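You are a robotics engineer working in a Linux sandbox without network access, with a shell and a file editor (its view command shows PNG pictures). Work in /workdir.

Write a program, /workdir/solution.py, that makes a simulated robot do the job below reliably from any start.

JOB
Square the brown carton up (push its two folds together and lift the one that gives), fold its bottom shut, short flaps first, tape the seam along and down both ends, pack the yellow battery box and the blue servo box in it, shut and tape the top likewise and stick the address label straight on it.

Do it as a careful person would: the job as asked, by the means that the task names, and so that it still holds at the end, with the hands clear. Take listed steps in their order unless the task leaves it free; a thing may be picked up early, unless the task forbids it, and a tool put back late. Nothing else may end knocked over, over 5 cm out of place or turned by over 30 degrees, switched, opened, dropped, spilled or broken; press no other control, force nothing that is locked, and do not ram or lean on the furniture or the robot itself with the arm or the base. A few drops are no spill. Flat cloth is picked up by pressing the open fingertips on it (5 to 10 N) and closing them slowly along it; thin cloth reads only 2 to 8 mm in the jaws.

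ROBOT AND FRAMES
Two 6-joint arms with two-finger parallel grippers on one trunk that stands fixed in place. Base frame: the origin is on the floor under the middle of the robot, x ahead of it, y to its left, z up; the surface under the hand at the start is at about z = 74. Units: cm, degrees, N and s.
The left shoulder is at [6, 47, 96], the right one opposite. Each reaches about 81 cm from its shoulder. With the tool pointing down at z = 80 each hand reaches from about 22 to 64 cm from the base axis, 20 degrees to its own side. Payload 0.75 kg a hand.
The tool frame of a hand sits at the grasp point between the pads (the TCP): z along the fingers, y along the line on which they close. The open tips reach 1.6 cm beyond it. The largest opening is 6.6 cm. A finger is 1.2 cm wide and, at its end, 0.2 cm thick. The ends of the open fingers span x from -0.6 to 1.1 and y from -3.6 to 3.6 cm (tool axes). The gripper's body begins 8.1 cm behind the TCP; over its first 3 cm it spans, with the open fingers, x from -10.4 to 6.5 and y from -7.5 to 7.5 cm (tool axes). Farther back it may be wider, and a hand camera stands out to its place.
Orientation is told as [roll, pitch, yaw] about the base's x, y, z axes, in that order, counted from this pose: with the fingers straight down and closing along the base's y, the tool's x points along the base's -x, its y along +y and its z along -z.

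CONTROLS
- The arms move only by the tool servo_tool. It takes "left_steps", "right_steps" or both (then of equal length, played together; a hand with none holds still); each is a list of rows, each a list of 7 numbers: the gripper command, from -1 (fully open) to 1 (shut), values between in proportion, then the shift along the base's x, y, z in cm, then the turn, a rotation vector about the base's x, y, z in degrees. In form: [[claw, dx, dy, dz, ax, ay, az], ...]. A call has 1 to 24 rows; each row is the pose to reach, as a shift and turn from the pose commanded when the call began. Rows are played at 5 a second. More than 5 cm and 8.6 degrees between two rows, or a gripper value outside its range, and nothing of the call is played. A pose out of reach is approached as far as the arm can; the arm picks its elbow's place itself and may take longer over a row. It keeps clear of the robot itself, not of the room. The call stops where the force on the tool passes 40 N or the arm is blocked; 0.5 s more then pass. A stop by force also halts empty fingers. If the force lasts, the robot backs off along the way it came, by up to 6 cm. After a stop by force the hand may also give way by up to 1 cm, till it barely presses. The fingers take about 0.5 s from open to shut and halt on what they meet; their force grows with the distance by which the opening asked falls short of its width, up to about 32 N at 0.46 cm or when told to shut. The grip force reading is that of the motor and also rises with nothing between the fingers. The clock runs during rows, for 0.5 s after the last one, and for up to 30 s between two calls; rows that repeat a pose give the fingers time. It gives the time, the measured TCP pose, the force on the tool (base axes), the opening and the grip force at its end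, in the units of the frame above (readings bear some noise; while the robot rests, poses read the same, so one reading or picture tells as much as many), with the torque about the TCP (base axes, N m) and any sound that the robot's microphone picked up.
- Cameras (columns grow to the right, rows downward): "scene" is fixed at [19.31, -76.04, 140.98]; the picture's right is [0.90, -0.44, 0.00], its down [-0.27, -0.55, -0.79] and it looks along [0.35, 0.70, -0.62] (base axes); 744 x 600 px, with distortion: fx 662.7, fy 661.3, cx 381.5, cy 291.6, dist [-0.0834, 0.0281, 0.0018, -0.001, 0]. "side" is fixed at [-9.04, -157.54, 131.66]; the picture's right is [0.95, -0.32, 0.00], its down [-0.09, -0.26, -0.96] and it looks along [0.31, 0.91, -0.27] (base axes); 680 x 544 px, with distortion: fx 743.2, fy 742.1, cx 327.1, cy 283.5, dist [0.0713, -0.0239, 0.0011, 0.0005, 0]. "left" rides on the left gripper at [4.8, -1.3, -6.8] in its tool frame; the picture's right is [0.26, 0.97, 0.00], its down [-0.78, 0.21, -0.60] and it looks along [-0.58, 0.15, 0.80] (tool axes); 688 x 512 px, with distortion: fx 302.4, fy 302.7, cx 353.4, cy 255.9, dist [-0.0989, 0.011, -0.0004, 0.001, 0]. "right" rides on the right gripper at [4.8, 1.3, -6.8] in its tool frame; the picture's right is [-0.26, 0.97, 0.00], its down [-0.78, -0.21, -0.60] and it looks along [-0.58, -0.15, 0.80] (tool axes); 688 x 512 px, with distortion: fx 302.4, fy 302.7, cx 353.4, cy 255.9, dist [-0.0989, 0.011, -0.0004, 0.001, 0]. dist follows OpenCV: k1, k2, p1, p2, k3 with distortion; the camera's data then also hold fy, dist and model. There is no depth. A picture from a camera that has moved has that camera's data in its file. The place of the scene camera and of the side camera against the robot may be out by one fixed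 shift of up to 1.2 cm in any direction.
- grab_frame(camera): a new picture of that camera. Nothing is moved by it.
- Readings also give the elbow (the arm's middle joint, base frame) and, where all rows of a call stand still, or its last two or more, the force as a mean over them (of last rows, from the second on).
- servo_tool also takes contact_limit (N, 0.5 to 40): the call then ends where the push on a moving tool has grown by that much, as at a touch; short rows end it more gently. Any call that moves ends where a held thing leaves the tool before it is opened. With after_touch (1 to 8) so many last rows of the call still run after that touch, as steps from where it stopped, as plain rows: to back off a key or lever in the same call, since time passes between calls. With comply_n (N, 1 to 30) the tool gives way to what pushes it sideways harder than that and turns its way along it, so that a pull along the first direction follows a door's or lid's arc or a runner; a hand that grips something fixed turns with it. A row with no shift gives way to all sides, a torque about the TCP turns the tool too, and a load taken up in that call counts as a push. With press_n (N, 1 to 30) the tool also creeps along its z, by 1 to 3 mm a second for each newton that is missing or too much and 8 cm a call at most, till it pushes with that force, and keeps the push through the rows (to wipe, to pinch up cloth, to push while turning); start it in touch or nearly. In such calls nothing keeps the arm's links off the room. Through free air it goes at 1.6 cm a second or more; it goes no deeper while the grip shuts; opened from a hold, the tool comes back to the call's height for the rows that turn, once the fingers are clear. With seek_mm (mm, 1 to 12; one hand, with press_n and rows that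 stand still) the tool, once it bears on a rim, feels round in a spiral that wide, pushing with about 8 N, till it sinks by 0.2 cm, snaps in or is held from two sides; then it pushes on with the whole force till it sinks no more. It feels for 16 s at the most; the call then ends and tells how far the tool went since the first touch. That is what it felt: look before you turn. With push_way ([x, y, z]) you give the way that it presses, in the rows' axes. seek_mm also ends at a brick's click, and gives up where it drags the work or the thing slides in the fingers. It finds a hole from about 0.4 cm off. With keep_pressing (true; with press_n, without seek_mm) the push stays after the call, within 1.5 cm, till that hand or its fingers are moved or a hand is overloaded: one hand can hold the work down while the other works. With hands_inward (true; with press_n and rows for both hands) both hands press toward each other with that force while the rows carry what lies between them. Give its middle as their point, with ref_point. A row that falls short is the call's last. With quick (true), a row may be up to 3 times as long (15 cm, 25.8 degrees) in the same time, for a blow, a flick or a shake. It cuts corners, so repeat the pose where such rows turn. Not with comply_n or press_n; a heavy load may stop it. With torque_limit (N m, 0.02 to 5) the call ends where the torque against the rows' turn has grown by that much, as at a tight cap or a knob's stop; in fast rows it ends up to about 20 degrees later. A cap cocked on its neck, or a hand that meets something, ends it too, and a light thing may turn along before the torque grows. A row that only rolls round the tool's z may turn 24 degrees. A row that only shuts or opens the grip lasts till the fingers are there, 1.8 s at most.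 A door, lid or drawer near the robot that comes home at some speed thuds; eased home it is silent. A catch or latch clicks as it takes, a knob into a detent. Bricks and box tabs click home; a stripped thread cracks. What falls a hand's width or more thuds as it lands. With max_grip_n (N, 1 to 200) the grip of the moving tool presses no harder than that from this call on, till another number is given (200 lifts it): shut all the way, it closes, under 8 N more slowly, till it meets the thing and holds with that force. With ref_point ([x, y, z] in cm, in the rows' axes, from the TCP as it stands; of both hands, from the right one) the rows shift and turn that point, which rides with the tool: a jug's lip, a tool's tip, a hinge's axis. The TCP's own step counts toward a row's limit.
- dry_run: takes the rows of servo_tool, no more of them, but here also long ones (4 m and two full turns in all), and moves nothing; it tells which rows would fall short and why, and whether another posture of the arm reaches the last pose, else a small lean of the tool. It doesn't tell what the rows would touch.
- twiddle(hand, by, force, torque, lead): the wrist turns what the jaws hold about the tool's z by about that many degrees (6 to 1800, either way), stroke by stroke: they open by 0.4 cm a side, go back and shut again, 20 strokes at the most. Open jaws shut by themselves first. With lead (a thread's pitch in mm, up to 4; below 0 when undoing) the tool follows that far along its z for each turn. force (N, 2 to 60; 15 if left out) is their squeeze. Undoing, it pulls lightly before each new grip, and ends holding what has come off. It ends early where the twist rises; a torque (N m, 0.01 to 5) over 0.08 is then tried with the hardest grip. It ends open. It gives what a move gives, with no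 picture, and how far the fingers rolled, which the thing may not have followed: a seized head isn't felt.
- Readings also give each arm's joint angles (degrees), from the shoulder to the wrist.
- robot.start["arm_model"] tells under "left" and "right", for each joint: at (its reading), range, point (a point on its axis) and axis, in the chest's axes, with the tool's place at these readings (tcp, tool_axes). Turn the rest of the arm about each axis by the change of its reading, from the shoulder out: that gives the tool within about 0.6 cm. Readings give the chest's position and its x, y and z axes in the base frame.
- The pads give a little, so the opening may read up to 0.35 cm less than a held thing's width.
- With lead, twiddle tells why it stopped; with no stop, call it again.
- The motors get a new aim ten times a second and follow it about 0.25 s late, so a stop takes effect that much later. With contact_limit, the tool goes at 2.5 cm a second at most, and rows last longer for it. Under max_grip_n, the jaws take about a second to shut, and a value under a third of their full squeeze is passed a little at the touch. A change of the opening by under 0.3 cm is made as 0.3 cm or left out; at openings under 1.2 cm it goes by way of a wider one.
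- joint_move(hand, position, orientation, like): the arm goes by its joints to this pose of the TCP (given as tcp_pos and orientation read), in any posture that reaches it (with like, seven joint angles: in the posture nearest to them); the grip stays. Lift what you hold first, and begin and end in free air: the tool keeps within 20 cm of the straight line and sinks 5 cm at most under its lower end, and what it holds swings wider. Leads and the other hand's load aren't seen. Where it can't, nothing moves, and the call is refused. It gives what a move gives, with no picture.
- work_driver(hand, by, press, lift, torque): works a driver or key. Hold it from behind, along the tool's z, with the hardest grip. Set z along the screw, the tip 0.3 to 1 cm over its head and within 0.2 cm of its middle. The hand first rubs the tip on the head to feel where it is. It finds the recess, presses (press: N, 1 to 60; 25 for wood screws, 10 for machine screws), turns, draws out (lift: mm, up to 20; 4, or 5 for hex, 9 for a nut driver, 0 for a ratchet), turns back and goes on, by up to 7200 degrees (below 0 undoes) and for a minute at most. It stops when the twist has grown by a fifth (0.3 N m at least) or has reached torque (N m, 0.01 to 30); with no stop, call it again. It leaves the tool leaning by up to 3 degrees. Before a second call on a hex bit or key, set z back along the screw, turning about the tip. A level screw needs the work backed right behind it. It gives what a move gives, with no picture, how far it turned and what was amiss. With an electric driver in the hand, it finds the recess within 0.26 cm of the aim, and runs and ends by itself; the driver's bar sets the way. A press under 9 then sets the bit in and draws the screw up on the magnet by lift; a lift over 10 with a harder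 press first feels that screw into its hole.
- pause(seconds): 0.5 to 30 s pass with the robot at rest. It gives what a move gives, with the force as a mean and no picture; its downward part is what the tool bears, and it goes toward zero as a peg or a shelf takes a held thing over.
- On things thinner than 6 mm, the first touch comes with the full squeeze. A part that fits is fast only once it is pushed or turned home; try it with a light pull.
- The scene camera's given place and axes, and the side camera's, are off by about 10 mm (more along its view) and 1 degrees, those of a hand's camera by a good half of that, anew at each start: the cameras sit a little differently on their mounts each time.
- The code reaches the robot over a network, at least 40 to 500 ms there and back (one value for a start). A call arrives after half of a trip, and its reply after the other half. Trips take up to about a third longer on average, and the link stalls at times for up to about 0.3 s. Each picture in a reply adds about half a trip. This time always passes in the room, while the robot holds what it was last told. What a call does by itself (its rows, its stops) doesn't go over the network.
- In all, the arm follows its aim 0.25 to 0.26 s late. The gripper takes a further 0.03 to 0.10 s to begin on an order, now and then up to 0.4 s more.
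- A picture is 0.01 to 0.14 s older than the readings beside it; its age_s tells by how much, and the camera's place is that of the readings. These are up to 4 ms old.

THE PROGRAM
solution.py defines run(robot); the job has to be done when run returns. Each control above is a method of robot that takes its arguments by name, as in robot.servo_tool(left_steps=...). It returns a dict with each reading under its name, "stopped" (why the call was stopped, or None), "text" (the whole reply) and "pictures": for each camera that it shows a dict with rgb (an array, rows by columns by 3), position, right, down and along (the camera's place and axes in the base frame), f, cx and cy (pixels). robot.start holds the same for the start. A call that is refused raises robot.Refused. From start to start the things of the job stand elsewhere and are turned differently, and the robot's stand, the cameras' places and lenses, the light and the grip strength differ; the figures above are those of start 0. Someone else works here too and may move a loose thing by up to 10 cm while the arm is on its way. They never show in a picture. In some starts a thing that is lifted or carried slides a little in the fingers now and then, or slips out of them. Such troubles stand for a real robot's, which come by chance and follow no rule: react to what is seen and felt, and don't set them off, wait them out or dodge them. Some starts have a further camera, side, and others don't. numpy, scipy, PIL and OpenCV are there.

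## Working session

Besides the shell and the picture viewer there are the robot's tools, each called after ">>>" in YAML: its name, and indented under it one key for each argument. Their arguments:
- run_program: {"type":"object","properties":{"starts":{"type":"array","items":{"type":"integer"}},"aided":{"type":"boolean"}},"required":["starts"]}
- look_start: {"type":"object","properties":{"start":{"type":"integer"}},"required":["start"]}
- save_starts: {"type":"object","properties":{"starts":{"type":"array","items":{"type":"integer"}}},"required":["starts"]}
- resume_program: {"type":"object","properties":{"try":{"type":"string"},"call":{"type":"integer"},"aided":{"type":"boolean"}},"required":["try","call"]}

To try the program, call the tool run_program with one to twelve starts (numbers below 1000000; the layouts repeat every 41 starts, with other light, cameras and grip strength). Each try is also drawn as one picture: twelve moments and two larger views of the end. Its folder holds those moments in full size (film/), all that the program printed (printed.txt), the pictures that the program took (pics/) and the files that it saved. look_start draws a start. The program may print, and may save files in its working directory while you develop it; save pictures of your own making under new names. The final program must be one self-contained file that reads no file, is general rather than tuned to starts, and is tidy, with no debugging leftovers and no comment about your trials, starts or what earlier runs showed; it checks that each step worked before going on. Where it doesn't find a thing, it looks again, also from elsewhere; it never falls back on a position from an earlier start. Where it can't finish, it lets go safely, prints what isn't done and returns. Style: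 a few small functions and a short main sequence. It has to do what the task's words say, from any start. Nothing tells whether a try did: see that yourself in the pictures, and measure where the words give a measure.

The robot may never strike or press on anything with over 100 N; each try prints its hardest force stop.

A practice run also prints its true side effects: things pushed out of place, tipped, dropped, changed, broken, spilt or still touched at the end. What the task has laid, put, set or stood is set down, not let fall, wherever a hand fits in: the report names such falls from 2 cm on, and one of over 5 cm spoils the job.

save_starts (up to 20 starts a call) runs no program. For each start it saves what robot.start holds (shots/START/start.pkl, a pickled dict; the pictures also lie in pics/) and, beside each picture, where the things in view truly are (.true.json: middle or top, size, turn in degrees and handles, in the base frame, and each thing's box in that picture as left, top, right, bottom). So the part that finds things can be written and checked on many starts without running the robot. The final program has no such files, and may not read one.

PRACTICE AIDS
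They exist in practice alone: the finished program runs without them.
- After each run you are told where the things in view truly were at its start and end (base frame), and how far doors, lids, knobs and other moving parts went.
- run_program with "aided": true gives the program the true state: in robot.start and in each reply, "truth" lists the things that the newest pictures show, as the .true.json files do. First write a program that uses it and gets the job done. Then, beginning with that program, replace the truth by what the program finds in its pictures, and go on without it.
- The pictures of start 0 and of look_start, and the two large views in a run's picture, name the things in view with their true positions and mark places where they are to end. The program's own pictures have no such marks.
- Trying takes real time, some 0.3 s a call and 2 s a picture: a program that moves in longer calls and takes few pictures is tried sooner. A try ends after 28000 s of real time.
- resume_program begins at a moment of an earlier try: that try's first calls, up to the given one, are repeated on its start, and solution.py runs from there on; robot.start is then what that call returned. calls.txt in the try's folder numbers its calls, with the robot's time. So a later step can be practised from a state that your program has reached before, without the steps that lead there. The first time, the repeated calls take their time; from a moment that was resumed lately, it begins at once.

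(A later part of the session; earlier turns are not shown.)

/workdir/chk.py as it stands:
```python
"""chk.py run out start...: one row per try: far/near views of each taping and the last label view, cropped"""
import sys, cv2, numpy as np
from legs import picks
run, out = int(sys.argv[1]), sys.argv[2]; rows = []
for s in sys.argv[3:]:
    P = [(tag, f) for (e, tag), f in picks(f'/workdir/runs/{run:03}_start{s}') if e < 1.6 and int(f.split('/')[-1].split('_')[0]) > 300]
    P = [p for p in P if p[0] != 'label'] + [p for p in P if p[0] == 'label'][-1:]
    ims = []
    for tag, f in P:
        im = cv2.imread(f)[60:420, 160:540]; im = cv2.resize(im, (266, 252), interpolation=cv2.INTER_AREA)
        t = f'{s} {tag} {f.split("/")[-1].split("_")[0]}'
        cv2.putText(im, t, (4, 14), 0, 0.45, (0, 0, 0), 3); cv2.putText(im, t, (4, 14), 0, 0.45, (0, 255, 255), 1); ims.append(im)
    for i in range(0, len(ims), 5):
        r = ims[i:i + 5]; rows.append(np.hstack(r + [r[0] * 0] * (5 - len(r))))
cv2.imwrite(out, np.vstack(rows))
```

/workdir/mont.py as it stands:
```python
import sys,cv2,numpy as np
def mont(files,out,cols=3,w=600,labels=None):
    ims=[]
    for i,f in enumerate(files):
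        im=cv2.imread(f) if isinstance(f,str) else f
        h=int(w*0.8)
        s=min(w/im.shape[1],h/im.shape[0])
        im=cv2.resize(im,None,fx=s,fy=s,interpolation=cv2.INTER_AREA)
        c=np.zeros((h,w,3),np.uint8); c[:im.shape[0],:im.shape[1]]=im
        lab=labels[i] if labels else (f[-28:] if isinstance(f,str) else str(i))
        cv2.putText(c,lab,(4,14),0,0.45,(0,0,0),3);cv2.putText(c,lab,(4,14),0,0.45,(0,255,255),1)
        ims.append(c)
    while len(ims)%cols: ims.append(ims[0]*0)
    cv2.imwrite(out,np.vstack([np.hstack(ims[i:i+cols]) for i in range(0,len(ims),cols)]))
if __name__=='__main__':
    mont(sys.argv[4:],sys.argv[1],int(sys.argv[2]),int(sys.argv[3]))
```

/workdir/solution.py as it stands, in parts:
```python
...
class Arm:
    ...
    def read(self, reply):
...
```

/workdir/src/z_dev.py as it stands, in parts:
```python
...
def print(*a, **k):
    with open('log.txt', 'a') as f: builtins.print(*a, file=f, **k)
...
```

View /workdir/runs/132_start1015/film.png

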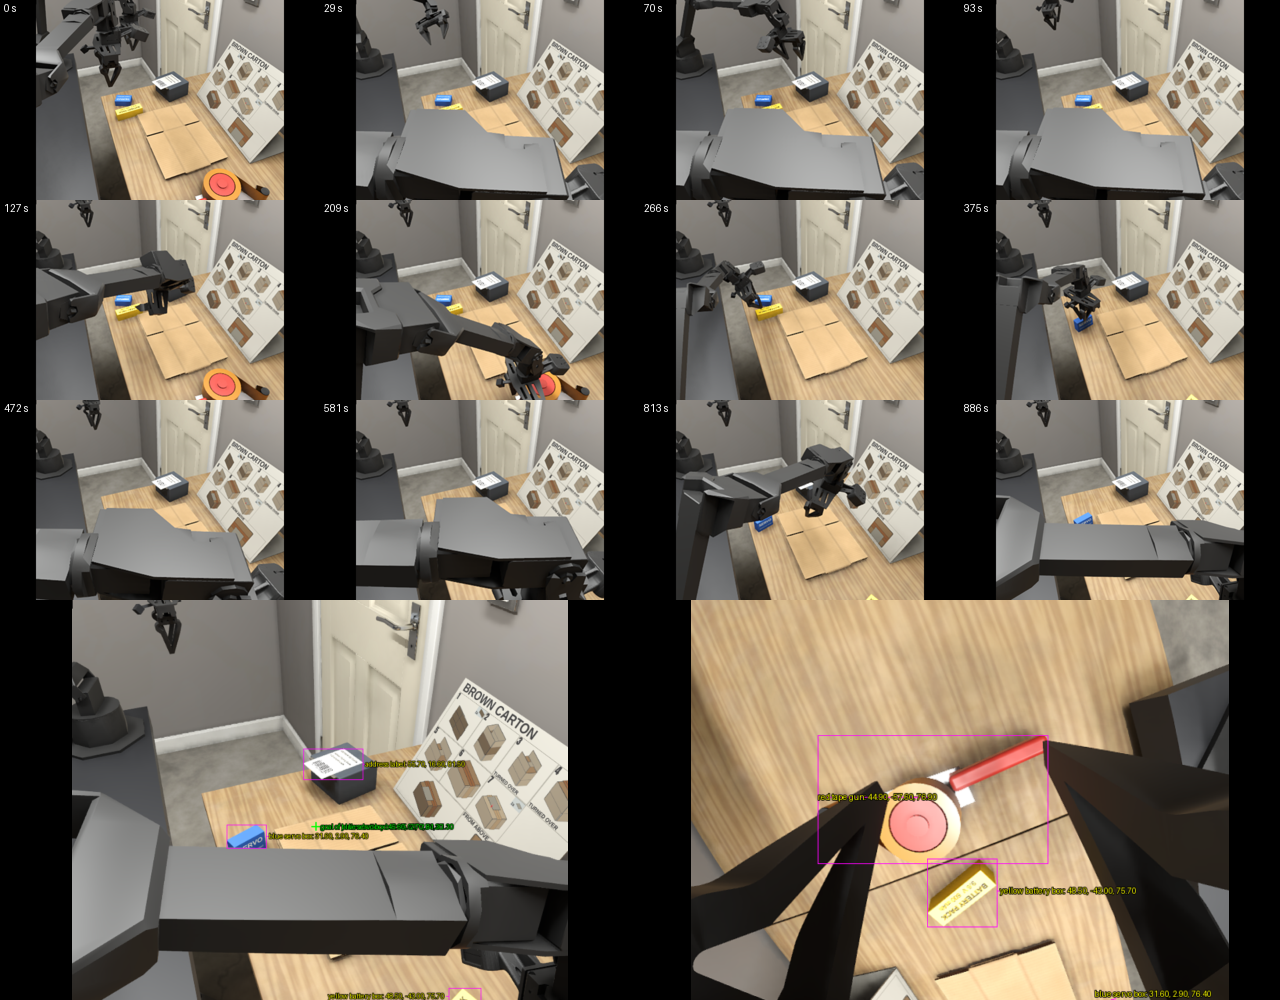

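```bash
cd /workdir && R=runs/132_start1015; python3 mont.py v/a.png 3 440 $R/pics/143_left.png $R/pics/146_left.png $R/pics/170_right.png $R/pics/175_right.png $R/pics/185_right.png $R/pics/194_left.png; sed -n 118,165p $R/calls.txt | tr '\n' ';'; ls $R/film; sed -n '/def box_hold/,$p' src/e_clear.py | cut -c1-160
```

```text
118 308.9 s servo_tool;119 311.7 s servo_tool;120 313.7 s servo_tool;121 319.4 s servo_tool;122 322.0 s servo_tool;123 323.0 s servo_tool;124 323.8 s servo_tool;125 324.6 s servo_tool;126 325.4 s servo_tool;127 326.2 s servo_tool;128 328.2 s servo_tool;129 329.7 s servo_tool;130 331.1 s servo_tool;131 332.4 s servo_tool;132 337.8 s servo_tool;133 343.2 s servo_tool;134 345.6 s servo_tool;135 351.1 s servo_tool;136 354.5 s servo_tool;137 355.6 s pause;138 355.7 s grab_frame;139 361.6 s servo_tool;140 363.8 s servo_tool;141 364.8 s servo_tool;142 364.9 s grab_frame;143 366.1 s servo_tool;144 367.8 s servo_tool;145 372.6 s servo_tool;146 373.4 s servo_tool;147 375.0 s servo_tool;148 377.0 s servo_tool;149 380.9 s servo_tool;150 382.0 s pause;151 382.1 s grab_frame;152 383.1 s servo_tool;153 388.6 s servo_tool;154 394.0 s servo_tool;155 398.8 s servo_tool;156 404.2 s servo_tool;157 409.6 s servo_tool;158 410.7 s pause;159 410.8 s grab_frame;160 411.9 s servo_tool;161 417.3 s servo_tool;162 422.5 s servo_tool;163 427.9 s servo_tool;164 433.3 s servo_tool;165 434.5 s servo_tool;00_0s.png
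01_29s.png
02_70s.png
03_93s.png
04_127s.png
05_209s.png
06_266s.png
07_375s.png
08_472s.png
09_581s.png
10_813s.png
11_886s.png
def box_hold(box, colour, foot, pitch, shift=0.0, roll=0.0):
    """The hand's pose on a box that it takes across, tipped along the box by pitch and across it by roll."""
    R = turn(box.u, roll) @ turn(box.v, pitch) @ turn(UP, box.pose[2]) @ DOWN
    return box.at(shift, 0, foot + BOXES[colour][2] - 1.6), R


def over_box(p, R):
    """Where the hand comes from to take a box at this pose."""
    return point(p - 8 * R[:, 2], p[2] + 12)


def plan_grasp(bot, colour, foot):
    """The hand and its hold that take a box most upright and clear of other things; best the right hand."""
    options = []
    for arm, half, pitch, roll, shift in itertools.product(bot.arms, (0, 180), range(-45, 46, 15), range(-20, 21, 10),
                                                           (0, -1, 1)):
        box, hold = Frame(bot.places[colour] + (0, 0, half)), (pitch, shift * (BOXES[colour][0] / 4 - 0.7))
        p, R = box_hold(box, colour, foot, *hold, roll)
        if arm.ease([(p, R), (p - 7 * R[:, 2], R), (over_box(p, R), R)]) > 5:
            hand = np.concatenate([hand_points(p - back * R[:, 2], R, BOXES[colour][1] + 1.6) for back in (0, 2)])
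            cost = abs(pitch) / 12 + abs(roll) / 4 + abs(shift) + 5 * (arm is bot.L) + abs(arm.joints(p, R)[5]) / 200
            options.append((cost + 15 * max(0, 1 - clearance(bot, hand, colour)), arm, box, hold, roll))
    if not options:
        raise Trouble(f'the {colour} box is out of reach')
    print('   grasp', [(round(o[0], 1), o[1].side, o[3], o[4]) for o in sorted(options, key=lambda o: o[0])[:2]])  #DEV
    return min(options, key=lambda o: o[0])[1:]


def pick_box(bot, colour, foot, plan=plan_grasp):
    """Finds a box and lifts it a little. Gives the hand and its hold."""
    size = BOXES[colour]
    for _ in range(4):
        locate(bot, colour, lambda views: find_box(views, colour, foot))
        arm, box, hold, roll = plan(bot, colour, foot)
        p, R = box_hold(box, colour, foot, *hold, roll)
        make_way(bot, arm)
        bot.travel({arm: (over_box(p, R), R, OPEN)})
        bot.reach({arm: [(p - 7 * R[:, 2],)]})
        seen = best_fit([photo(bot, arm)], block(size, foot=foot), [box.pose])
        if seen is not None and np.all(np.abs(seen - box.pose) < (1, 1, 8)):
            p, R = box_hold(Frame(seen), colour, foot, *hold, roll)
            bot.reach({arm: [(p - 3.5 * R[:, 2], R, size[1] + 1.6)]})
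            bot.check(bot.move(arm, p, step=0.8))
            if abs(bot.grip(arm, SHUT, 15) - size[1]) > 0.6:
                raise Trouble(f'the {colour} box is not in the fingers')
            back = -heading(bot.places['label'][2] + 90)
            bot.check(bot.go({arm: [(p + 3 * UP,), (p + 3.5 * UP + 1.5 * back,), (p + 4.5 * UP + 2 * back,)]}, step=1))
            return arm, hold
    raise Trouble(f'the {colour} box is not where it was seen')


def put_box(bot, arm, colour, hold, places):
    """Carries the box low to the first of the places (pose, foot) that the hand reaches well, and sets it down."""
    start = arm.aim, arm.aim_R, arm.grip
    for pose, foot in places:
        p, R = box_hold(Frame(pose), colour, foot, *hold)
        path = interpolate({arm: start}, {arm: [(point(p, arm.aim[2]), R), (p + 2 * UP,)]}, 2, 4)[arm]
        if arm.ease(path, arm.q) > 2:
            bot.check(bot.play({arm: path}, free=True))
            bot.places[colour] = np.array(pose, float)
            bot.land(arm, p, 0.3)
            let_go(bot, arm, BOXES[colour][1] + 1.6)
            return foot
    bot.move(arm, arm.aim - 4.3 * UP, step=1)
    raise Trouble(f'there is no way to carry the {colour} box')


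def handover_places(bot, colour):
    """Free places that both hands reach, wholly on the flat carton or wholly off it."""
    carton, options = Frame(bot.places['carton']), []
    for pose in itertools.product(range(30, 44, 2), range(-8, 9, 2), range(-180, 180, 30)):
        corners = placed(block(np.add(BOXES[colour], (1, 1, 0))), np.array([pose]))[0, 0]
        on = np.all(np.abs(carton.local(corners)[:, :2] - (7, 0)) < (17, 11.5), axis=1)
        free = clearance(bot, np.vstack([corners, corners.mean(0)]) - UP, colour)
        if corners[:, 0].min() > max(bot.edge, 27) and free > 2:
            cost = np.hypot(pose[0] - 6, abs(pose[1]) + 47) + abs(wrap(pose[2] - 40, 180)) / 30
            options.append((cost + 12 * (on.any() and not on.all()), pose, on.mean()))
    return [(pose, 1.1 * share) for _, pose, share in sorted(options)]


def park_box(bot, colour):
    """Takes a box out of the way to where the right hand can fetch it, by way of the left hand if need be."""
    foot = 0.0
    for _ in range(3):
        arm, hold = pick_box(bot, colour, foot)
        if arm is bot.R:
            x, y, way = bot.parking[colour]
            places = [((x, y, way + a + half), 0.0) for a in (0, 20, -20, 45, 90) for half in (0, 180)]
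            put_box(bot, arm, colour, hold, places)
            return
        foot = put_box(bot, arm, colour, hold, handover_places(bot, colour))
    raise Trouble(f'the right hand does not get at the {colour} box')


def park_boxes(bot):
    for colour in sorted(BOXES, key=lambda c: bot.places[c][0] + bot.places[c][1]):
        if bot.places[colour][1] > bot.parking[colour][1] + 3:
            park_box(bot, colour)
```

View /workdir/v/a.png

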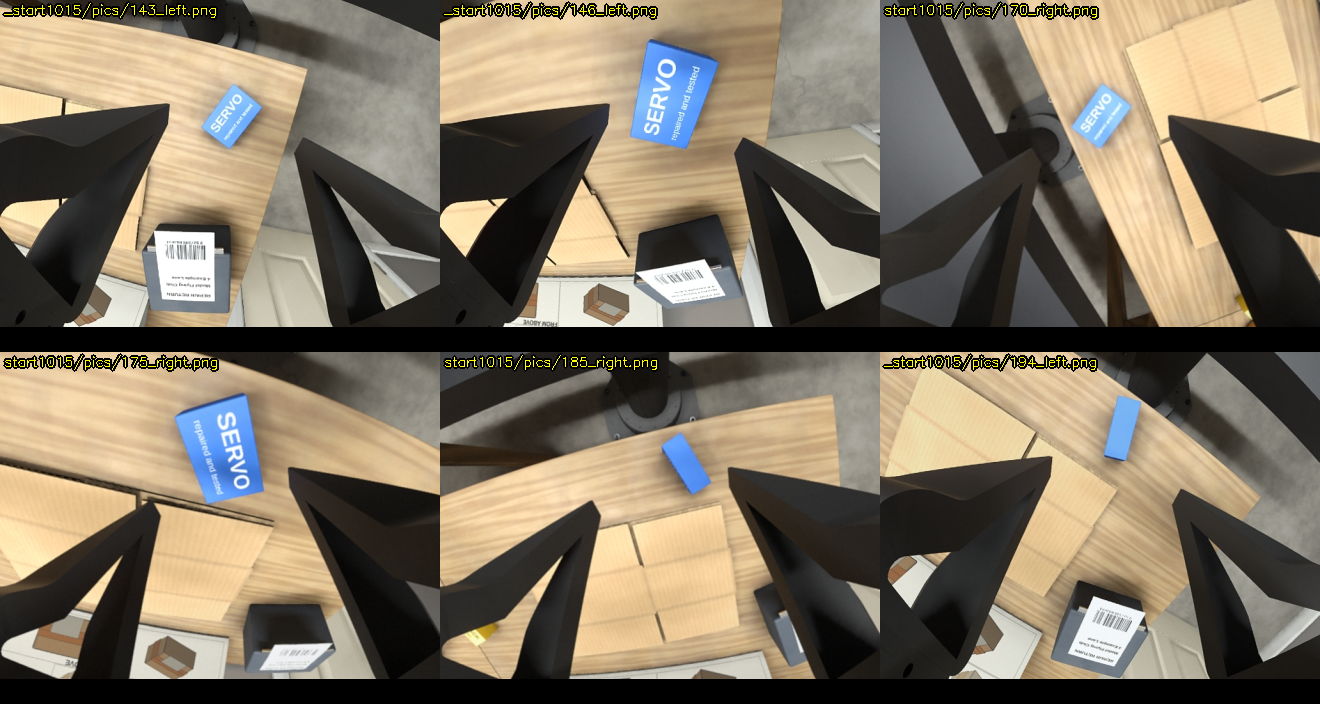

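```bash
cd /workdir && cat > probe.py <<'E'
def run(robot):
    s = robot.start
    print({k: s[k] for k in s if k.startswith('right_') and k[6:] in ('tcp_pos', 'orientation', 'width', 'force', 'grasp_force')})
    for c in ('right', 'scene', 'side'):
        try: r = robot.grab_frame(camera=c)
        except Exception as e: print(e); continue
        print([t for t in r.get('truth', []) if 'blue' in str(t)][:1])
E
cp probe.py solution.py; sed -n '/def grip/,/^    def [a-z]*(self/p' src/a_base.py | cut -c1-160; grep -n "BOXES = " src/*.py; sed -n '/^def find_box/,/^def [a-z_]*(/p;/^def best_fit/,/^def [a-z_]*(/p' src/*.py | cut -c1-160
```

```text
    def grip(self, arm, opening, force=200):
        """Moves only the fingers; what slides between them on the way does not end that. Gives their opening."""
        for _ in range(10):
            why = self.play({arm: [(arm.aim, arm.aim_R, opening)] * 6}, max_grip_n=force)
            if 'held thing' not in (why or ''):
                break
        self.check(why)
        return arm.width
src/d_things.py:7:BOXES = {'yellow': (11.0, 3.5, 3.5), 'blue': (7.0, 4.8, 2.8)}
def best_fit(views, faces, guesses, least=0.6):
    """The pose at which these faces fit best, tried from each guess; None where none fits well."""
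    def near(guess):
        return fit(views, lambda x: placed(faces, x), guess, (0.6, 0.6, 6), 600, 0.8)

    fits = [near(guess) for guess in guesses]
    fits += [near(pose) for pose, _ in fits]
    print('   fits', *[f'{x} {s:.2f}' for x, s in sorted(fits, key=lambda f: -f[1])[:1]], np.array([s for _, s in fits]))  #DEV
    pose, score = max(fits, key=lambda f: f[1], default=(None, 0))
    return pose if score > least else None


def find_box(views, colour, foot=0.0):
def find_box(views, colour, foot=0.0):
    faces = block(BOXES[colour], foot=foot)
    return best_fit(views, faces, spots(views, colour, faces[:1], range(0, 180, 10)), 0.9)


def find_gun(views):
```

>>> resume_program:
  try: "132_start1015"
  call: 144
  aided: true

```text
start 1015: the program ran to its end; ended at 368 s after 3 calls; force stops 0; side effects: parcel servo is still touched; picture: runs/133_start1015/film.png
truly, at the start (base frame, cm): brown carton middle [49.6, -2.7, 74.2], turned -90.0 degrees; yellow battery box middle [35.5, 8.8, 75.7], turned -176.0 degrees; brown carton inside top [45.6, -2.7, 81.3], turned -90.0 degrees; blue servo box middle [35.3, 18.0, 75.4], turned 156.0 degrees; address label middle [55.7, 16.6, 81.5], turned -77.0 degrees; label feeder middle [58.3, 17.2, 77.7], turned -77.0 degrees; brown carton back bottom flap middle [41.4, -16.6, 75.1], turned to 0.0 degrees (shut 90.0, open 0.0); brown carton front bottom flap middle [41.4, -2.6, 74.2], turned to 0.0 degrees (shut 90.0, open 0.0); brown carton left bottom flap middle [41.8, 0.4, 74.8], turned to 0.0 degrees (shut 90.0, open 0.0); brown carton left wall middle [49.6, 0.3, 74.8], turned to 2.0 degrees (shut 90.0, open 0.0); brown carton right bottom flap middle [41.7, -19.7,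 74.4], turned to -0.0 degrees (shut 90.0, open 0.0); brown carton left top flap middle [57.3, 0.3, 74.8], turned to 0.0 degrees (shut 90.0, open 0.0); brown carton back wall middle [49.5, -16.7, 75.1], turned to 178.0 degrees (shut 90.0, open 0.0); brown carton right wall middle [49.5, -19.7, 74.4], turned to 2.0 degrees (shut 90.0, open 0.0); brown carton front top flap middle [57.7, -2.7, 74.2], turned to 0.0 degrees (shut 90.0, open 0.0); brown carton back top flap middle [57.6, -16.7, 75.1], turned to 0.0 degrees (shut 90.0, open 0.0)
truly, at the end (base frame, cm): brown carton middle [49.6, -2.7, 74.2], turned -90.0 degrees; yellow battery box middle [48.5, -43.0, 75.7], turned 20.0 degrees; brown carton inside top [45.6, -2.7, 81.3], turned -90.0 degrees; blue servo box middle [30.5, 5.5, 75.4], turned 24.0 degrees; address label middle [55.7, 16.6, 81.5], turned -77.0 degrees; brown carton left bottom flap middle [41.8, 0.4, 74.8], turned to 0.0 degrees (shut 90.0, open 0.0); brown carton front bottom flap middle [41.4, -2.7, 74.2], turned to 0.0 degrees (shut 90.0, open 0.0); brown carton left wall middle [49.6, 0.3, 74.8], turned to 2.0 degrees (shut 90.0, open 0.0); brown carton back bottom flap middle [41.4, -16.6, 75.1], turned to 0.0 degrees (shut 90.0, open 0.0); brown carton right bottom flap middle [41.7, -19.7, 74.4], turned to -0.0 degrees (shut 90.0, open 0.0); brown carton back wall middle [49.5, -16.7, 75.1], turned to 178.0 degrees (shut 90.0, open 0.0); brown carton left top flap middle [57.3, 0.3, 74.8], turned to 0.0 degrees (shut 90.0, open 0.0); brown carton front top flap middle [57.7, -2.7, 74.2], turned to 0.0 degrees (shut 90.0, open 0.0); brown carton right wall middle [49.5, -19.7, 74.4], turned to 2.0 degrees (shut 90.0, open 0.0);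 brown carton back top flap middle [57.6, -16.7, 75.1], turned to 0.0 degrees (shut 90.0, open 0.0); label feeder middle [58.3, 17.2, 77.7], turned -77.0 degrees
truly, parts that move: brown carton back bottom flap turns from 90 (shut) to 0 (open) degrees: 0 at the start, 0 to 0 on the way, 0 at the end; brown carton front bottom flap turns from 90 (shut) to 0 (open) degrees: 0 at the start, 0 to 0 on the way, 0 at the end; brown carton left bottom flap turns from 90 (shut) to 0 (open) degrees: 0 at the start, 0 to 0 on the way, 0 at the end; brown carton left wall turns from 90 (shut) to 0 (open) degrees: 2 at the start, 2 to 2 on the way, 2 at the end; brown carton right bottom flap turns from 90 (shut) to 0 (open) degrees: -0 at the start, -0 to -0 on the way, -0 at the end; brown carton left top flap turns from 90 (shut) to 0 (open) degrees: 0 at the start, 0 to 0 on the way, 0 at the end; brown carton back wall turns from 90 (shut) to 0 (open) degrees: 178 at the start, 178 to 178 on the way, 178 at the end; brown carton right wall turns from 90 (shut) to 0 (open) degrees: 2 at the start, 2 to 2 on the way, 2 at the end
{'right_tcp_pos': [31.77, 0.84, 78.02], 'right_orientation': [-0.5, -2.5, 32.1], 'right_force': [-1.5, -4.7, 16.9], 'right_width': 6.52, 'right_grasp_force': 0.1}
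[{'name': 'blue servo box', 'centre': [30.5, 5.5, 75.4], 'size': [7.0, 4.8, 2.8], 'yaw': 24.0, 'tilt': 0, 'foot_top_z': [74.0, 76.8]}]
[{'name': 'blue servo box', 'centre': [30.5, 5.5, 75.4], 'size': [7.0, 4.8, 2.8], 'yaw': 24.0, 'tilt': 0, 'foot_top_z': [74.0, 76.8]}]
[{'name': 'blue servo box', 'centre': [30.5, 5.5, 75.4], 'size': [7.0, 4.8, 2.8], 'yaw': 24.0, 'tilt': 0, 'foot_top_z': [74.0, 76.8]}]
```

>>> resume_program:
  try: "132_start1015"
  call: 143
  aided: true

```text
start 1015: the program ran to its end; ended at 367 s after 3 calls; force stops 0; side effects: none; picture: runs/134_start1015/film.png
truly, at the start (base frame, cm): brown carton middle [49.6, -2.7, 74.2], turned -90.0 degrees; yellow battery box middle [35.5, 8.8, 75.7], turned -176.0 degrees; brown carton inside top [45.6, -2.7, 81.3], turned -90.0 degrees; blue servo box middle [35.3, 18.0, 75.4], turned 156.0 degrees; address label middle [55.7, 16.6, 81.5], turned -77.0 degrees; label feeder middle [58.3, 17.2, 77.7], turned -77.0 degrees; brown carton back bottom flap middle [41.4, -16.6, 75.1], turned to 0.0 degrees (shut 90.0, open 0.0); brown carton front bottom flap middle [41.4, -2.6, 74.2], turned to 0.0 degrees (shut 90.0, open 0.0); brown carton left bottom flap middle [41.8, 0.4, 74.8], turned to 0.0 degrees (shut 90.0, open 0.0); brown carton left wall middle [49.6, 0.3, 74.8], turned to 2.0 degrees (shut 90.0, open 0.0); brown carton right bottom flap middle [41.7, -19.7, 74.4], turned to -0.0 degrees (shut 90.0, open 0.0); brown carton left top flap middle [57.3, 0.3, 74.8], turned to 0.0 degrees (shut 90.0, open 0.0); brown carton back wall middle [49.5, -16.7, 75.1], turned to 178.0 degrees (shut 90.0, open 0.0); brown carton right wall middle [49.5, -19.7, 74.4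], turned to 2.0 degrees (shut 90.0, open 0.0); brown carton front top flap middle [57.7, -2.7, 74.2], turned to 0.0 degrees (shut 90.0, open 0.0); brown carton back top flap middle [57.6, -16.7, 75.1], turned to 0.0 degrees (shut 90.0, open 0.0)
truly, at the end (base frame, cm): brown carton middle [49.6, -2.7, 74.2], turned -90.0 degrees; yellow battery box middle [48.5, -43.0, 75.7], turned 20.0 degrees; brown carton inside top [45.6, -2.7, 81.3], turned -90.0 degrees; blue servo box middle [30.4, 5.2, 75.4], turned 24.0 degrees; address label middle [55.7, 16.6, 81.5], turned -77.0 degrees; brown carton left bottom flap middle [41.8, 0.4, 74.8], turned to 0.0 degrees (shut 90.0, open 0.0); brown carton front bottom flap middle [41.4, -2.7, 74.2], turned to 0.0 degrees (shut 90.0, open 0.0); brown carton left wall middle [49.6, 0.3, 74.8], turned to 2.0 degrees (shut 90.0, open 0.0); brown carton back bottom flap middle [41.4, -16.6, 75.1], turned to 0.0 degrees (shut 90.0, open 0.0); brown carton right bottom flap middle [41.7, -19.7, 74.4], turned to -0.0 degrees (shut 90.0, open 0.0); brown carton back wall middle [49.5, -16.7, 75.1], turned to 178.0 degrees (shut 90.0, open 0.0); brown carton left top flap middle [57.3, 0.3, 74.8], turned to 0.0 degrees (shut 90.0, open 0.0); brown carton front top flap middle [57.7, -2.7, 74.2], turned to 0.0 degrees (shut 90.0, open 0.0); brown carton right wall middle [49.5, -19.7, 74.4], turned to 2.0 degrees (shut 90.0, open 0.0); brown carton back top flap middle [57.6, -16.7, 75.1], turned to 0.0 degrees (shut 90.0, open 0.0); label feeder middle [58.3, 17.2, 77.7], turned -77.0 degrees
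truly, parts that move: brown carton back bottom flap turns from 90 (shut) to 0 (open) degrees: 0 at the start, 0 to 0 on the way, 0 at the end; brown carton front bottom flap turns from 90 (shut) to 0 (open) degrees: 0 at the start, 0 to 0 on the way, 0 at the end; brown carton left bottom flap turns from 90 (shut) to 0 (open) degrees: 0 at the start, 0 to 0 on the way, 0 at the end; brown carton left wall turns from 90 (shut) to 0 (open) degrees: 2 at the start, 2 to 2 on the way, 2 at the end; brown carton right bottom flap turns from 90 (shut) to 0 (open) degrees: -0 at the start, -0 to -0 on the way, -0 at the end; brown carton left top flap turns from 90 (shut) to 0 (open) degrees: 0 at the start, 0 to 0 on the way, 0 at the end; brown carton back wall turns from 90 (shut) to 0 (open) degrees: 178 at the start, 178 to 178 on the way, 178 at the end; brown carton right wall turns from 90 (shut) to 0 (open) degrees: 2 at the start, 2 to 2 on the way, 2 at the end
{'right_tcp_pos': [31.75, 0.34, 80.08], 'right_orientation': [-1.7, -1.7, 31.9], 'right_force': [1.8, 3.0, 3.0], 'right_width': 6.58, 'right_grasp_force': 0.1}
[{'name': 'blue servo box', 'centre': [30.4, 5.2, 75.4], 'size': [7.0, 4.8, 2.8], 'yaw': 24.0, 'tilt': 0, 'foot_top_z': [74.0, 76.8]}]
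[{'name': 'blue servo box', 'centre': [30.4, 5.2, 75.4], 'size': [7.0, 4.8, 2.8], 'yaw': 24.0, 'tilt': 0, 'foot_top_z': [74.0, 76.8]}]
[{'name': 'blue servo box', 'centre': [30.4, 5.2, 75.4], 'size': [7.0, 4.8, 2.8], 'yaw': 24.0, 'tilt': 0, 'foot_top_z': [74.0, 76.8]}]
```

>>> resume_program:
  try: "132_start1015"
  call: 141
  aided: true

```text
start 1015: the program ran to its end; ended at 365 s after 3 calls; force stops 0; side effects: none; picture: runs/135_start1015/film.png
truly, at the start (base frame, cm): brown carton middle [49.6, -2.7, 74.2], turned -90.0 degrees; yellow battery box middle [35.5, 8.8, 75.7], turned -176.0 degrees; brown carton inside top [45.6, -2.7, 81.3], turned -90.0 degrees; blue servo box middle [35.3, 18.0, 75.4], turned 156.0 degrees; address label middle [55.7, 16.6, 81.5], turned -77.0 degrees; label feeder middle [58.3, 17.2, 77.7], turned -77.0 degrees; brown carton back bottom flap middle [41.4, -16.6, 75.1], turned to 0.0 degrees (shut 90.0, open 0.0); brown carton front bottom flap middle [41.4, -2.6, 74.2], turned to 0.0 degrees (shut 90.0, open 0.0); brown carton left bottom flap middle [41.8, 0.4, 74.8], turned to 0.0 degrees (shut 90.0, open 0.0); brown carton left wall middle [49.6, 0.3, 74.8], turned to 2.0 degrees (shut 90.0, open 0.0); brown carton right bottom flap middle [41.7, -19.7, 74.4], turned to -0.0 degrees (shut 90.0, open 0.0); brown carton left top flap middle [57.3, 0.3, 74.8], turned to 0.0 degrees (shut 90.0, open 0.0); brown carton back wall middle [49.5, -16.7, 75.1], turned to 178.0 degrees (shut 90.0, open 0.0); brown carton right wall middle [49.5, -19.7, 74.4], turned to 2.0 degrees (shut 90.0, open 0.0); brown carton front top flap middle [57.7, -2.7, 74.2], turned to 0.0 degrees (shut 90.0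, open 0.0); brown carton back top flap middle [57.6, -16.7, 75.1], turned to 0.0 degrees (shut 90.0, open 0.0)
truly, at the end (base frame, cm): brown carton middle [49.6, -2.7, 74.2], turned -90.0 degrees; yellow battery box middle [48.5, -43.0, 75.7], turned 20.0 degrees; brown carton inside top [45.6, -2.7, 81.3], turned -90.0 degrees; blue servo box middle [30.4, 5.2, 75.4], turned 24.0 degrees; address label middle [55.7, 16.6, 81.5], turned -77.0 degrees; brown carton left bottom flap middle [41.8, 0.4, 74.8], turned to 0.0 degrees (shut 90.0, open 0.0); brown carton front bottom flap middle [41.4, -2.7, 74.2], turned to 0.0 degrees (shut 90.0, open 0.0); brown carton left wall middle [49.6, 0.3, 74.8], turned to 2.0 degrees (shut 90.0, open 0.0); brown carton back bottom flap middle [41.4, -16.6, 75.1], turned to 0.0 degrees (shut 90.0, open 0.0); brown carton right bottom flap middle [41.7, -19.7, 74.4], turned to -0.0 degrees (shut 90.0, open 0.0); brown carton back wall middle [49.5, -16.7, 75.1], turned to 178.0 degrees (shut 90.0, open 0.0); brown carton left top flap middle [57.3, 0.3, 74.8], turned to 0.0 degrees (shut 90.0, open 0.0); brown carton front top flap middle [57.7, -2.7, 74.2], turned to 0.0 degrees (shut 90.0, open 0.0); brown carton right wall middle [49.5, -19.7, 74.4], turned to 2.0 degrees (shut 90.0, open 0.0); brown carton back top flap middle [57.6, -16.7, 75.1], turned to 0.0 degrees (shut 90.0, open 0.0); label feeder middle [58.3, 17.2, 77.7], turned -77.0 degrees
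truly, parts that move: brown carton back bottom flap turns from 90 (shut) to 0 (open) degrees: 0 at the start, 0 to 0 on the way, 0 at the end; brown carton front bottom flap turns from 90 (shut) to 0 (open) degrees: 0 at the start, 0 to 0 on the way, 0 at the end; brown carton left bottom flap turns from 90 (shut) to 0 (open) degrees: 0 at the start, 0 to 0 on the way, 0 at the end; brown carton left wall turns from 90 (shut) to 0 (open) degrees: 2 at the start, 2 to 2 on the way, 2 at the end; brown carton right bottom flap turns from 90 (shut) to 0 (open) degrees: -0 at the start, -0 to -0 on the way, -0 at the end; brown carton left top flap turns from 90 (shut) to 0 (open) degrees: 0 at the start, 0 to 0 on the way, 0 at the end; brown carton back wall turns from 90 (shut) to 0 (open) degrees: 178 at the start, 178 to 178 on the way, 178 at the end; brown carton right wall turns from 90 (shut) to 0 (open) degrees: 2 at the start, 2 to 2 on the way, 2 at the end
{'right_tcp_pos': [31.81, 0.42, 83.61], 'right_orientation': [-1.7, -1.8, 31.5], 'right_force': [1.8, 2.9, 3.1], 'right_width': 6.58, 'right_grasp_force': 0.1}
[{'name': 'blue servo box', 'centre': [31.7, 0.1, 75.4], 'size': [7.0, 4.8, 2.8], 'yaw': 30.0, 'tilt': 0, 'foot_top_z': [74.0, 76.8]}]
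[{'name': 'blue servo box', 'centre': [31.2, 2.0, 75.4], 'size': [7.0, 4.8, 2.8], 'yaw': 27.0, 'tilt': 0, 'foot_top_z': [74.0, 76.8]}]
[{'name': 'blue servo box', 'centre': [30.4, 5.2, 75.4], 'size': [7.0, 4.8, 2.8], 'yaw': 24.0, 'tilt': 0, 'foot_top_z': [74.0, 76.8]}]
```

```bash
cd /workdir && cp final/solution_v1.py solution.py; python3 - <<'E'
import glob
for s in (1018, 1019, 1022):
    d = f'/workdir/runs/132_start{s}'
    print(s, open(d + '/printed.txt').read()[:400])
    print(' '.join(sorted((f.split('/')[-1][:-4] for f in glob.glob(d + '/pics/*.png')), key=lambda n: int(n.split('_')[0]))).replace('_right', 'r').replace('_left', 'l'))
E
sed -n '/^def grasp_gun/,/^def lift_gun/p;/^def slide_gun/,/^def park_gun/p' src/*.py | cut -c1-150 | head -90
```

```text
1018 a move was cut short (stopped in row 10 (right hand): the held thing left the tool; the commanded pose is now the measured one)

000_scene 000l 000r 000_side 011l 017l 021l 026l 031l 037l 042l 054r 058r 063r 068r 073r 077r 082r 091r 095r 107r 112r 117r 136l 145r 166r 179r 183r 199r 255r 259r 285r 290r 294r 298r 313r 318r 322r 326r 339r 343r 377r 382r 386r 390r 401r 405r 436r 441r 445r 448r 460r 507r 511r 517r 521r 525r 529r 555r 559r 572r 576r 580r 584r 588r 593r 599r 601r 609r 613r 617r 621r 626r 632r 634r 643r 647r 651r 685r 689r 694r 698r 709r 713r 741r 745r 749r 751r 763r 766r 769r 771r 783r 831r 835r 840r 845r 849r 853r 856r 863l 876r 880r 893r 897r 915r 933r 936r 939r 949r
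1019 a move was cut short (stopped in row 7 (right hand): the held thing left the tool; the commanded pose is now the measured one)

000_scene 000l 000r 000_side 011l 017l 021l 026l 031l 038l 043l 055r 059r 064r 069r 074r 078r 083r 092r 094r 106r 110r 115r 126r 130r 150l 158r 178r 181r 194r 198r 216r 269r 273r 299r 303r 308r 312r 327r 331r 335r 340r 344r 380r 384r 389r 393r 404r 409r 436r 440r 445r 447r 461r 511r 515r 521r 525r 529r 533r 560r 564r 576r 580r 584r 588r 592r 597r 603r 605r 612r 616r 620r 624r 629r 635r 637r 645r 649r 653r 686r 690r 695r 699r 710r 714r 744r 748r 752r 754r 768r 819r 823r 828r 832r 836r 840r 844r 852l 865r 869r 880r 883r 900r 917r 920r 923r 933r
1022 a move was cut short (stopped in row 1 (right hand): the force on the tool passed its limit at 43 N (the readings are from after the stop); the commanded pose is now the measured one)
a move was cut short (stopped in row 6 (right hand): the held thing left the tool; the commanded pose is now the measured one)
a move was cut short (stopped in row 8 (right hand): the held thing left the tool; the co
000_scene 000l 000r 000_side 011l 017l 021l 025l 030l 036l 041l 053r 057r 062r 067r 072r 076r 081r 090r 094r 107r 112r 118r 136l 141l 168r 172r 183r 189r 209r 213r 225r 230r 246r 301r 305r 332r 336r 341r 345r 361r 365r 370r 374r 410r 414r 418r 422r 434r 438r 469r 473r 477r 480r 482r 496r 543r 547r 551r 555r 559r 564r 591r 595r 606r 610r 614r 619r 623r 628r 634r 636r 643r 647r 651r 656r 660r 666r 668r 675r 679r 683r 717r 722r 726r 730r 741r 745r 775r 779r 783r 785r 799r 841r 844r 847r 850r 862r 872r 876r 882r 886r 890r 894r 897r 905l 920r 924r 935r 938r 960r 978r 981r 984r 997r
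def slide_gun(bot, goal):
    """Slides the gun over the table to a place. Gives where it lay."""
    was = grip_gun(bot, 0)
    bot.check(bot.move(bot.R, Frame(goal).at(*GUN_GRIP) + 0.3 * UP, turn(UP, goal[2]) @ DOWN, step=1.5))
    let_go(bot, bot.R, 4.6)
    bot.places['gun'] = np.array(goal, float)
    if np.any(np.abs(locate(bot, 'gun').pose - goal) > (2.5, 2.5, 12)):
        raise Trouble('the gun has not followed')
    return was.pose


def park_gun(bot):
```

View /workdir/runs/132_start1022/film.png

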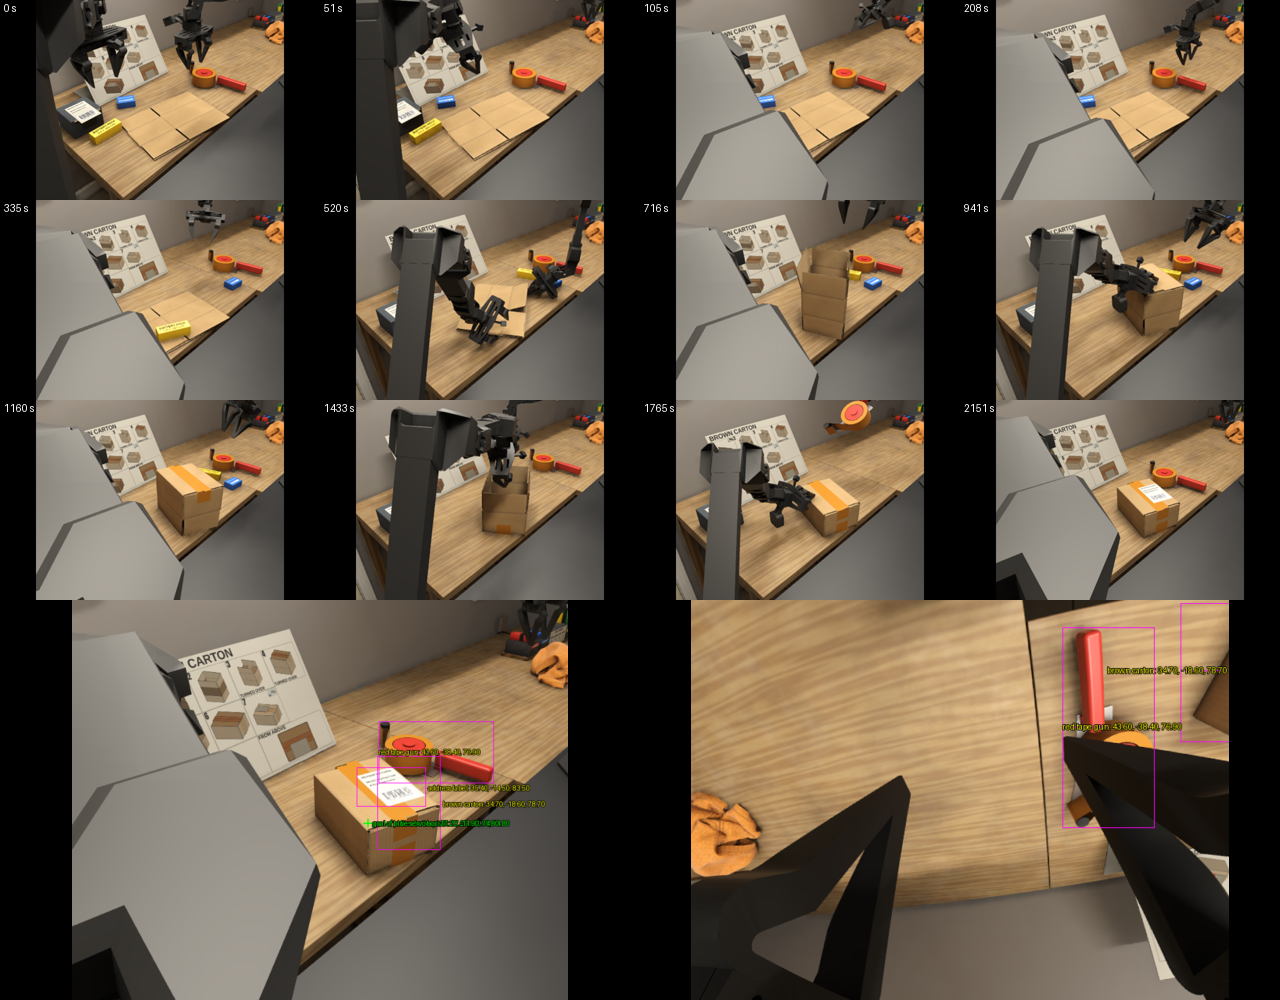

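```bash
cd /workdir && R=runs/132_start1022/pics; python3 mont.py v/a.png 5 266 $R/168_right.png $R/172_right.png $R/183_right.png $R/189_right.png $R/209_right.png $R/477_right.png $R/480_right.png $R/482_right.png $R/496_right.png $R/783_right.png $R/785_right.png $R/799_right.png $R/841_right.png $R/844_right.png $R/847_right.png $R/850_right.png $R/862_right.png $R/872_right.png runs/132_start1018/pics/763_right.png runs/132_start1018/pics/766_right.png;  python3 chk.py 132 v/b.png 1016 1017 1018 1019 1020 1021 1022; sed -n '/^def grip_gun/,/^def slide_gun/p' src/*.py | cut -c1-150;  sed -n '/^def lift_gun/,/^def see_seat/p' src/h_tape.py | cut -c1-150
```

```text
def grip_gun(bot, roll, force=200, finder=find_gun, faces=GUN, place=GUN_GRIP):
    """The right hand takes the gun by its handle, with its camera turned by that much. Gives where the gun lay."""
    arm = bot.R
    for _ in range(3):
        gun = locate(bot, 'gun', finder)
        p, R = gun.at(*place), turn(UP, gun.pose[2] + roll) @ DOWN
        bot.travel({arm: (p + 11 * UP, R, OPEN)})
        seen = best_fit([photo(bot, arm)], faces, [gun.pose])
        if seen is not None and np.linalg.norm(seen[:2] - gun.pose[:2]) < 1:
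            bot.reach({arm: [(p + 4.5 * UP, R, 4.6)]})
            bot.check(bot.move(arm, p, step=1))
            if not 1.6 < bot.grip(arm, SHUT, force) < 2.7:
                raise Trouble('the gun is not in the fingers')
            return gun
    raise Trouble('the gun is not where it was seen')


def let_go(bot, arm, opening, height=89):
    bot.grip(arm, opening)
    bot.check(bot.move(arm, arm.aim - 5 * arm.aim_R[:, 2], step=1.5, free=True))
    rise(bot, arm, height=height)


def withdraw(bot, arm):
    """Wherever the hand is, it eases off, lets go and rises."""
    arm.rest()
    arm.busy = False
    if arm.p[2] < 97:
        bot.move(arm, grip=min(max(arm.grip, arm.width + 1.6), OPEN), max_grip_n=200)
        backs = [arm.aim - back * arm.aim_R[:, 2] + UP for back in range(4, -1, -1)]
        bot.move(arm, max(backs, key=lambda p: min(np.linalg.norm(arm.wrist(p, arm.aim_R)), 16.5)), step=1.2, free=True)
        rise(bot, arm, height=97)


def slide_gun(bot, goal):
def lift_gun(bot):
    """The right hand lifts the gun in a light grip, so that it swings into its seat, and again if it slips out."""
    for _ in range(3):
        try:
            gun = grip_gun(bot, 180, 12)
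            bot.check(bot.go({bot.R: [swinging(gun, a) for a in (15, 30, 45, 55)]}, step=1.2))
            bot.grip(bot.R, SHUT)
            bot.check(bot.move(bot.R, bot.R.aim + 13 * UP, free=True))
            return
        except Trouble as trouble:
            print(trouble)
            failed(bot)  #DEV
            rescue_gun(bot)
    raise Trouble('the gun does not stay in the fingers')


def lay_gun(bot):
    gun = Frame(bot.parking['gun'])
    p, R = swinging(gun, 50)
    bot.places['gun'] = gun.pose
    try:
        bot.travel({bot.R: (p + 14 * UP, R, SHUT)})
        bot.reach({bot.R: [(p + 3 * UP,)]})
        bot.check(bot.go({bot.R: [swinging(gun, a) for a in (45, 30, 15, 2)]}, step=0.8))
        let_go(bot, bot.R, 4.6)
    except Trouble as trouble:
        print(trouble)
        failed(bot)  #DEV
        with contextlib.suppress(Trouble):
            rescue_gun(bot)


def rolling(carton, seat, u, up, tilt, v=0.0, skew=0.0):
    """The hand's pose when the gun's roller is at this place from the middle of the seam, its handle tilted up."""
    axes, roller = in_hand(seat, ROLLER)
    R = turn(UP, skew) @ turn(carton.v, tilt) @ np.column_stack([carton.u, UP, -carton.v]) @ axes.T
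    return carton.at(u, v, carton.rim + CARD + up) - R @ roller, R, SHUT


def run_tape(bot, carton):
    """Rolls a strip up the far end, along the seam and down the near end, and cuts it."""
    def roll(*stops, step=0.6):
        """Tells whether tape was heard to come off the roll."""
        bot.heard = ''
        for stop in stops:
            bot.check(bot.go({R: [rolling(carton, seat, *stop)]}, step=step, sweep=3))
            gt(bot, '')  #DEV
        return 'rip' in bot.heard

    L, R = bot.arms
    bot.carton = carton  #DEV
    bot.travel({R: rolling(carton, SEAT, 15, 7, 78, -12)})
    bot.reach({R: [rolling(carton, SEAT, 15, 5, 78)]})
    seat = see_seat(bot)
    bot.seat = seat  #DEV
    start, end = -4.5, -3.6 if carton.rim == ON_FLAPS else -2.7     # how far down the two ends it goes
    for u in (8.4, 7.6, 6.8):
        bot.reach({R: [rolling(carton, seat, 14.5, start, 78)]}, step=1.5)
        if roll((u, start, 78), (u - 0.3, start + 1, 78), (u - 0.3, -1.5, 78), (u, 0.3, 78)):
            break
        roll((14.5, 0, 78))
    else:
        raise Trouble('the tape does not take hold')
    roll((9.4, 1.6, 78), (8.4, 1.2, 78))
    if not roll((8.4, -1, 78), (0.5, -1, 75)):
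        raise Trouble('no tape comes off along the seam')
    bot.taped, bot.flaps[[RIGHT, LEFT]] = True, 90
    aside = (*HOLD, 1), (-4, 5, 1), (-1, 5.2, 1), (-1, 5.2, -3)
    bot.check(bot.go({L: [holding_down(carton, *stop) for stop in aside]}, step=0.7))
    gt(bot, 'L aside')  #DEV
    roll((-5, -0.8, 72), (-11, -0.8, 72), (-12.5, 0.7, 72), (-13.5, 0.7, 60), (-14, 0.7, 45), (-14, 0.5, 28), step=1)
    touched = roll((-14, -1.2, 28, 0.9, 5), (-11.5, -1.3, 28, 0.9, 5))
    for u, *askew in ((-9.7, 0.9, 5), (-9.1, 0.9, 5), (-9.1, 2.5, 16), (-8.5, 1.7, 11)):
        if roll((u, -1.3, 28, *askew)) or touched:      # against the wall, the gun gives sideways in the fingers
            break
    roll((u, -1.8, 28, *askew), (u + 0.2, end, 28, *askew))
    roll((-14, end, 28, *askew), (-17.5, -1, 40), (-17.5, 5, 60), step=1)
    roll((-5, 8, 78, -20), step=2.5)


def see_tape(bot, carton):
    """How far down both ends the strip runs unbroken from the middle of the seam; below 0 it ends before the rim."""
    half = np.r_[0:9.3:0.25, 11.3:18.4:0.25]
    along, v = np.meshgrid(np.r_[-half[::-1], half], (-5, -4.5, -4, 4, 4.5, 5, -1, -0.5, 0, 0.5, 1))
    down = np.abs(along) - LENGTH / 2 - CARD
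    points = (carton.at(0, 0, carton.rim + CARD) + v[..., None] * carton.v - np.maximum(down, 0)[..., None] * UP
              + np.clip(along, -LENGTH / 2 - CARD, LENGTH / 2 + CARD)[..., None] * carton.u)
    contrast = 0
    make_way(bot, bot.R)
    for end in (1, -1):
        view, = look(bot, bot.R, carton.at(end * LENGTH / 2, 0, carton.rim - 1), 23 - 2 * end,
                     0.3 * carton.v - (1.05 * end + 0.15) * carton.u - UP)
        cv2.imwrite(f'{bot.robot.calls}_leg{end}.png', view.rgb[..., ::-1])  #DEV
        colour = np.log(view.sample(cv2.GaussianBlur(view.rgb, (0, 0), 1), points) + 8.0)
        redness = colour[..., 0] - colour[..., 2]
        step = ndimage.median_filter(np.median(redness[6:], 0) - np.median(redness[:6], 0), 5)
        contrast = np.maximum(contrast, step * (end * along[0] > -LENGTH / 2))
    print('   tape', contrast[::5], [down[0, (contrast < 0.12) & (along[0] * end > 0)].min(initial=8).round(1) for end in (1, -1)])  #DEV
    return down[0, contrast < 0.12].min(initial=8)


def shut_and_tape(bot):
    if not bot.taped and min(bot.flaps) > 80:
        bot.flaps[[RIGHT, LEFT]] = 50       # let go before they were taped, they have sprung back
    if bot.L.busy: bot.flaps[[RIGHT, LEFT]] = 89  #DEV
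    carton = shut_long_flaps(bot)
    ck(bot, 'mid')  #DEV
    lift_gun(bot)
    try:
        run_tape(bot, carton)
    except Trouble:
        bot.R.rest()
        bot.move(bot.R, point(bot.R.aim, 112) - 4 * carton.v, step=1.5, free=True)
        raise
    finally:
        lay_gun(bot)
    withdraw(bot, bot.L)
    carton = see_standing(bot)
    leg = see_tape(bot, carton)
    if leg < 3.5:
        bot.taped = leg > -9
        raise Trouble('the tape does not run along the seam and down both ends')
```

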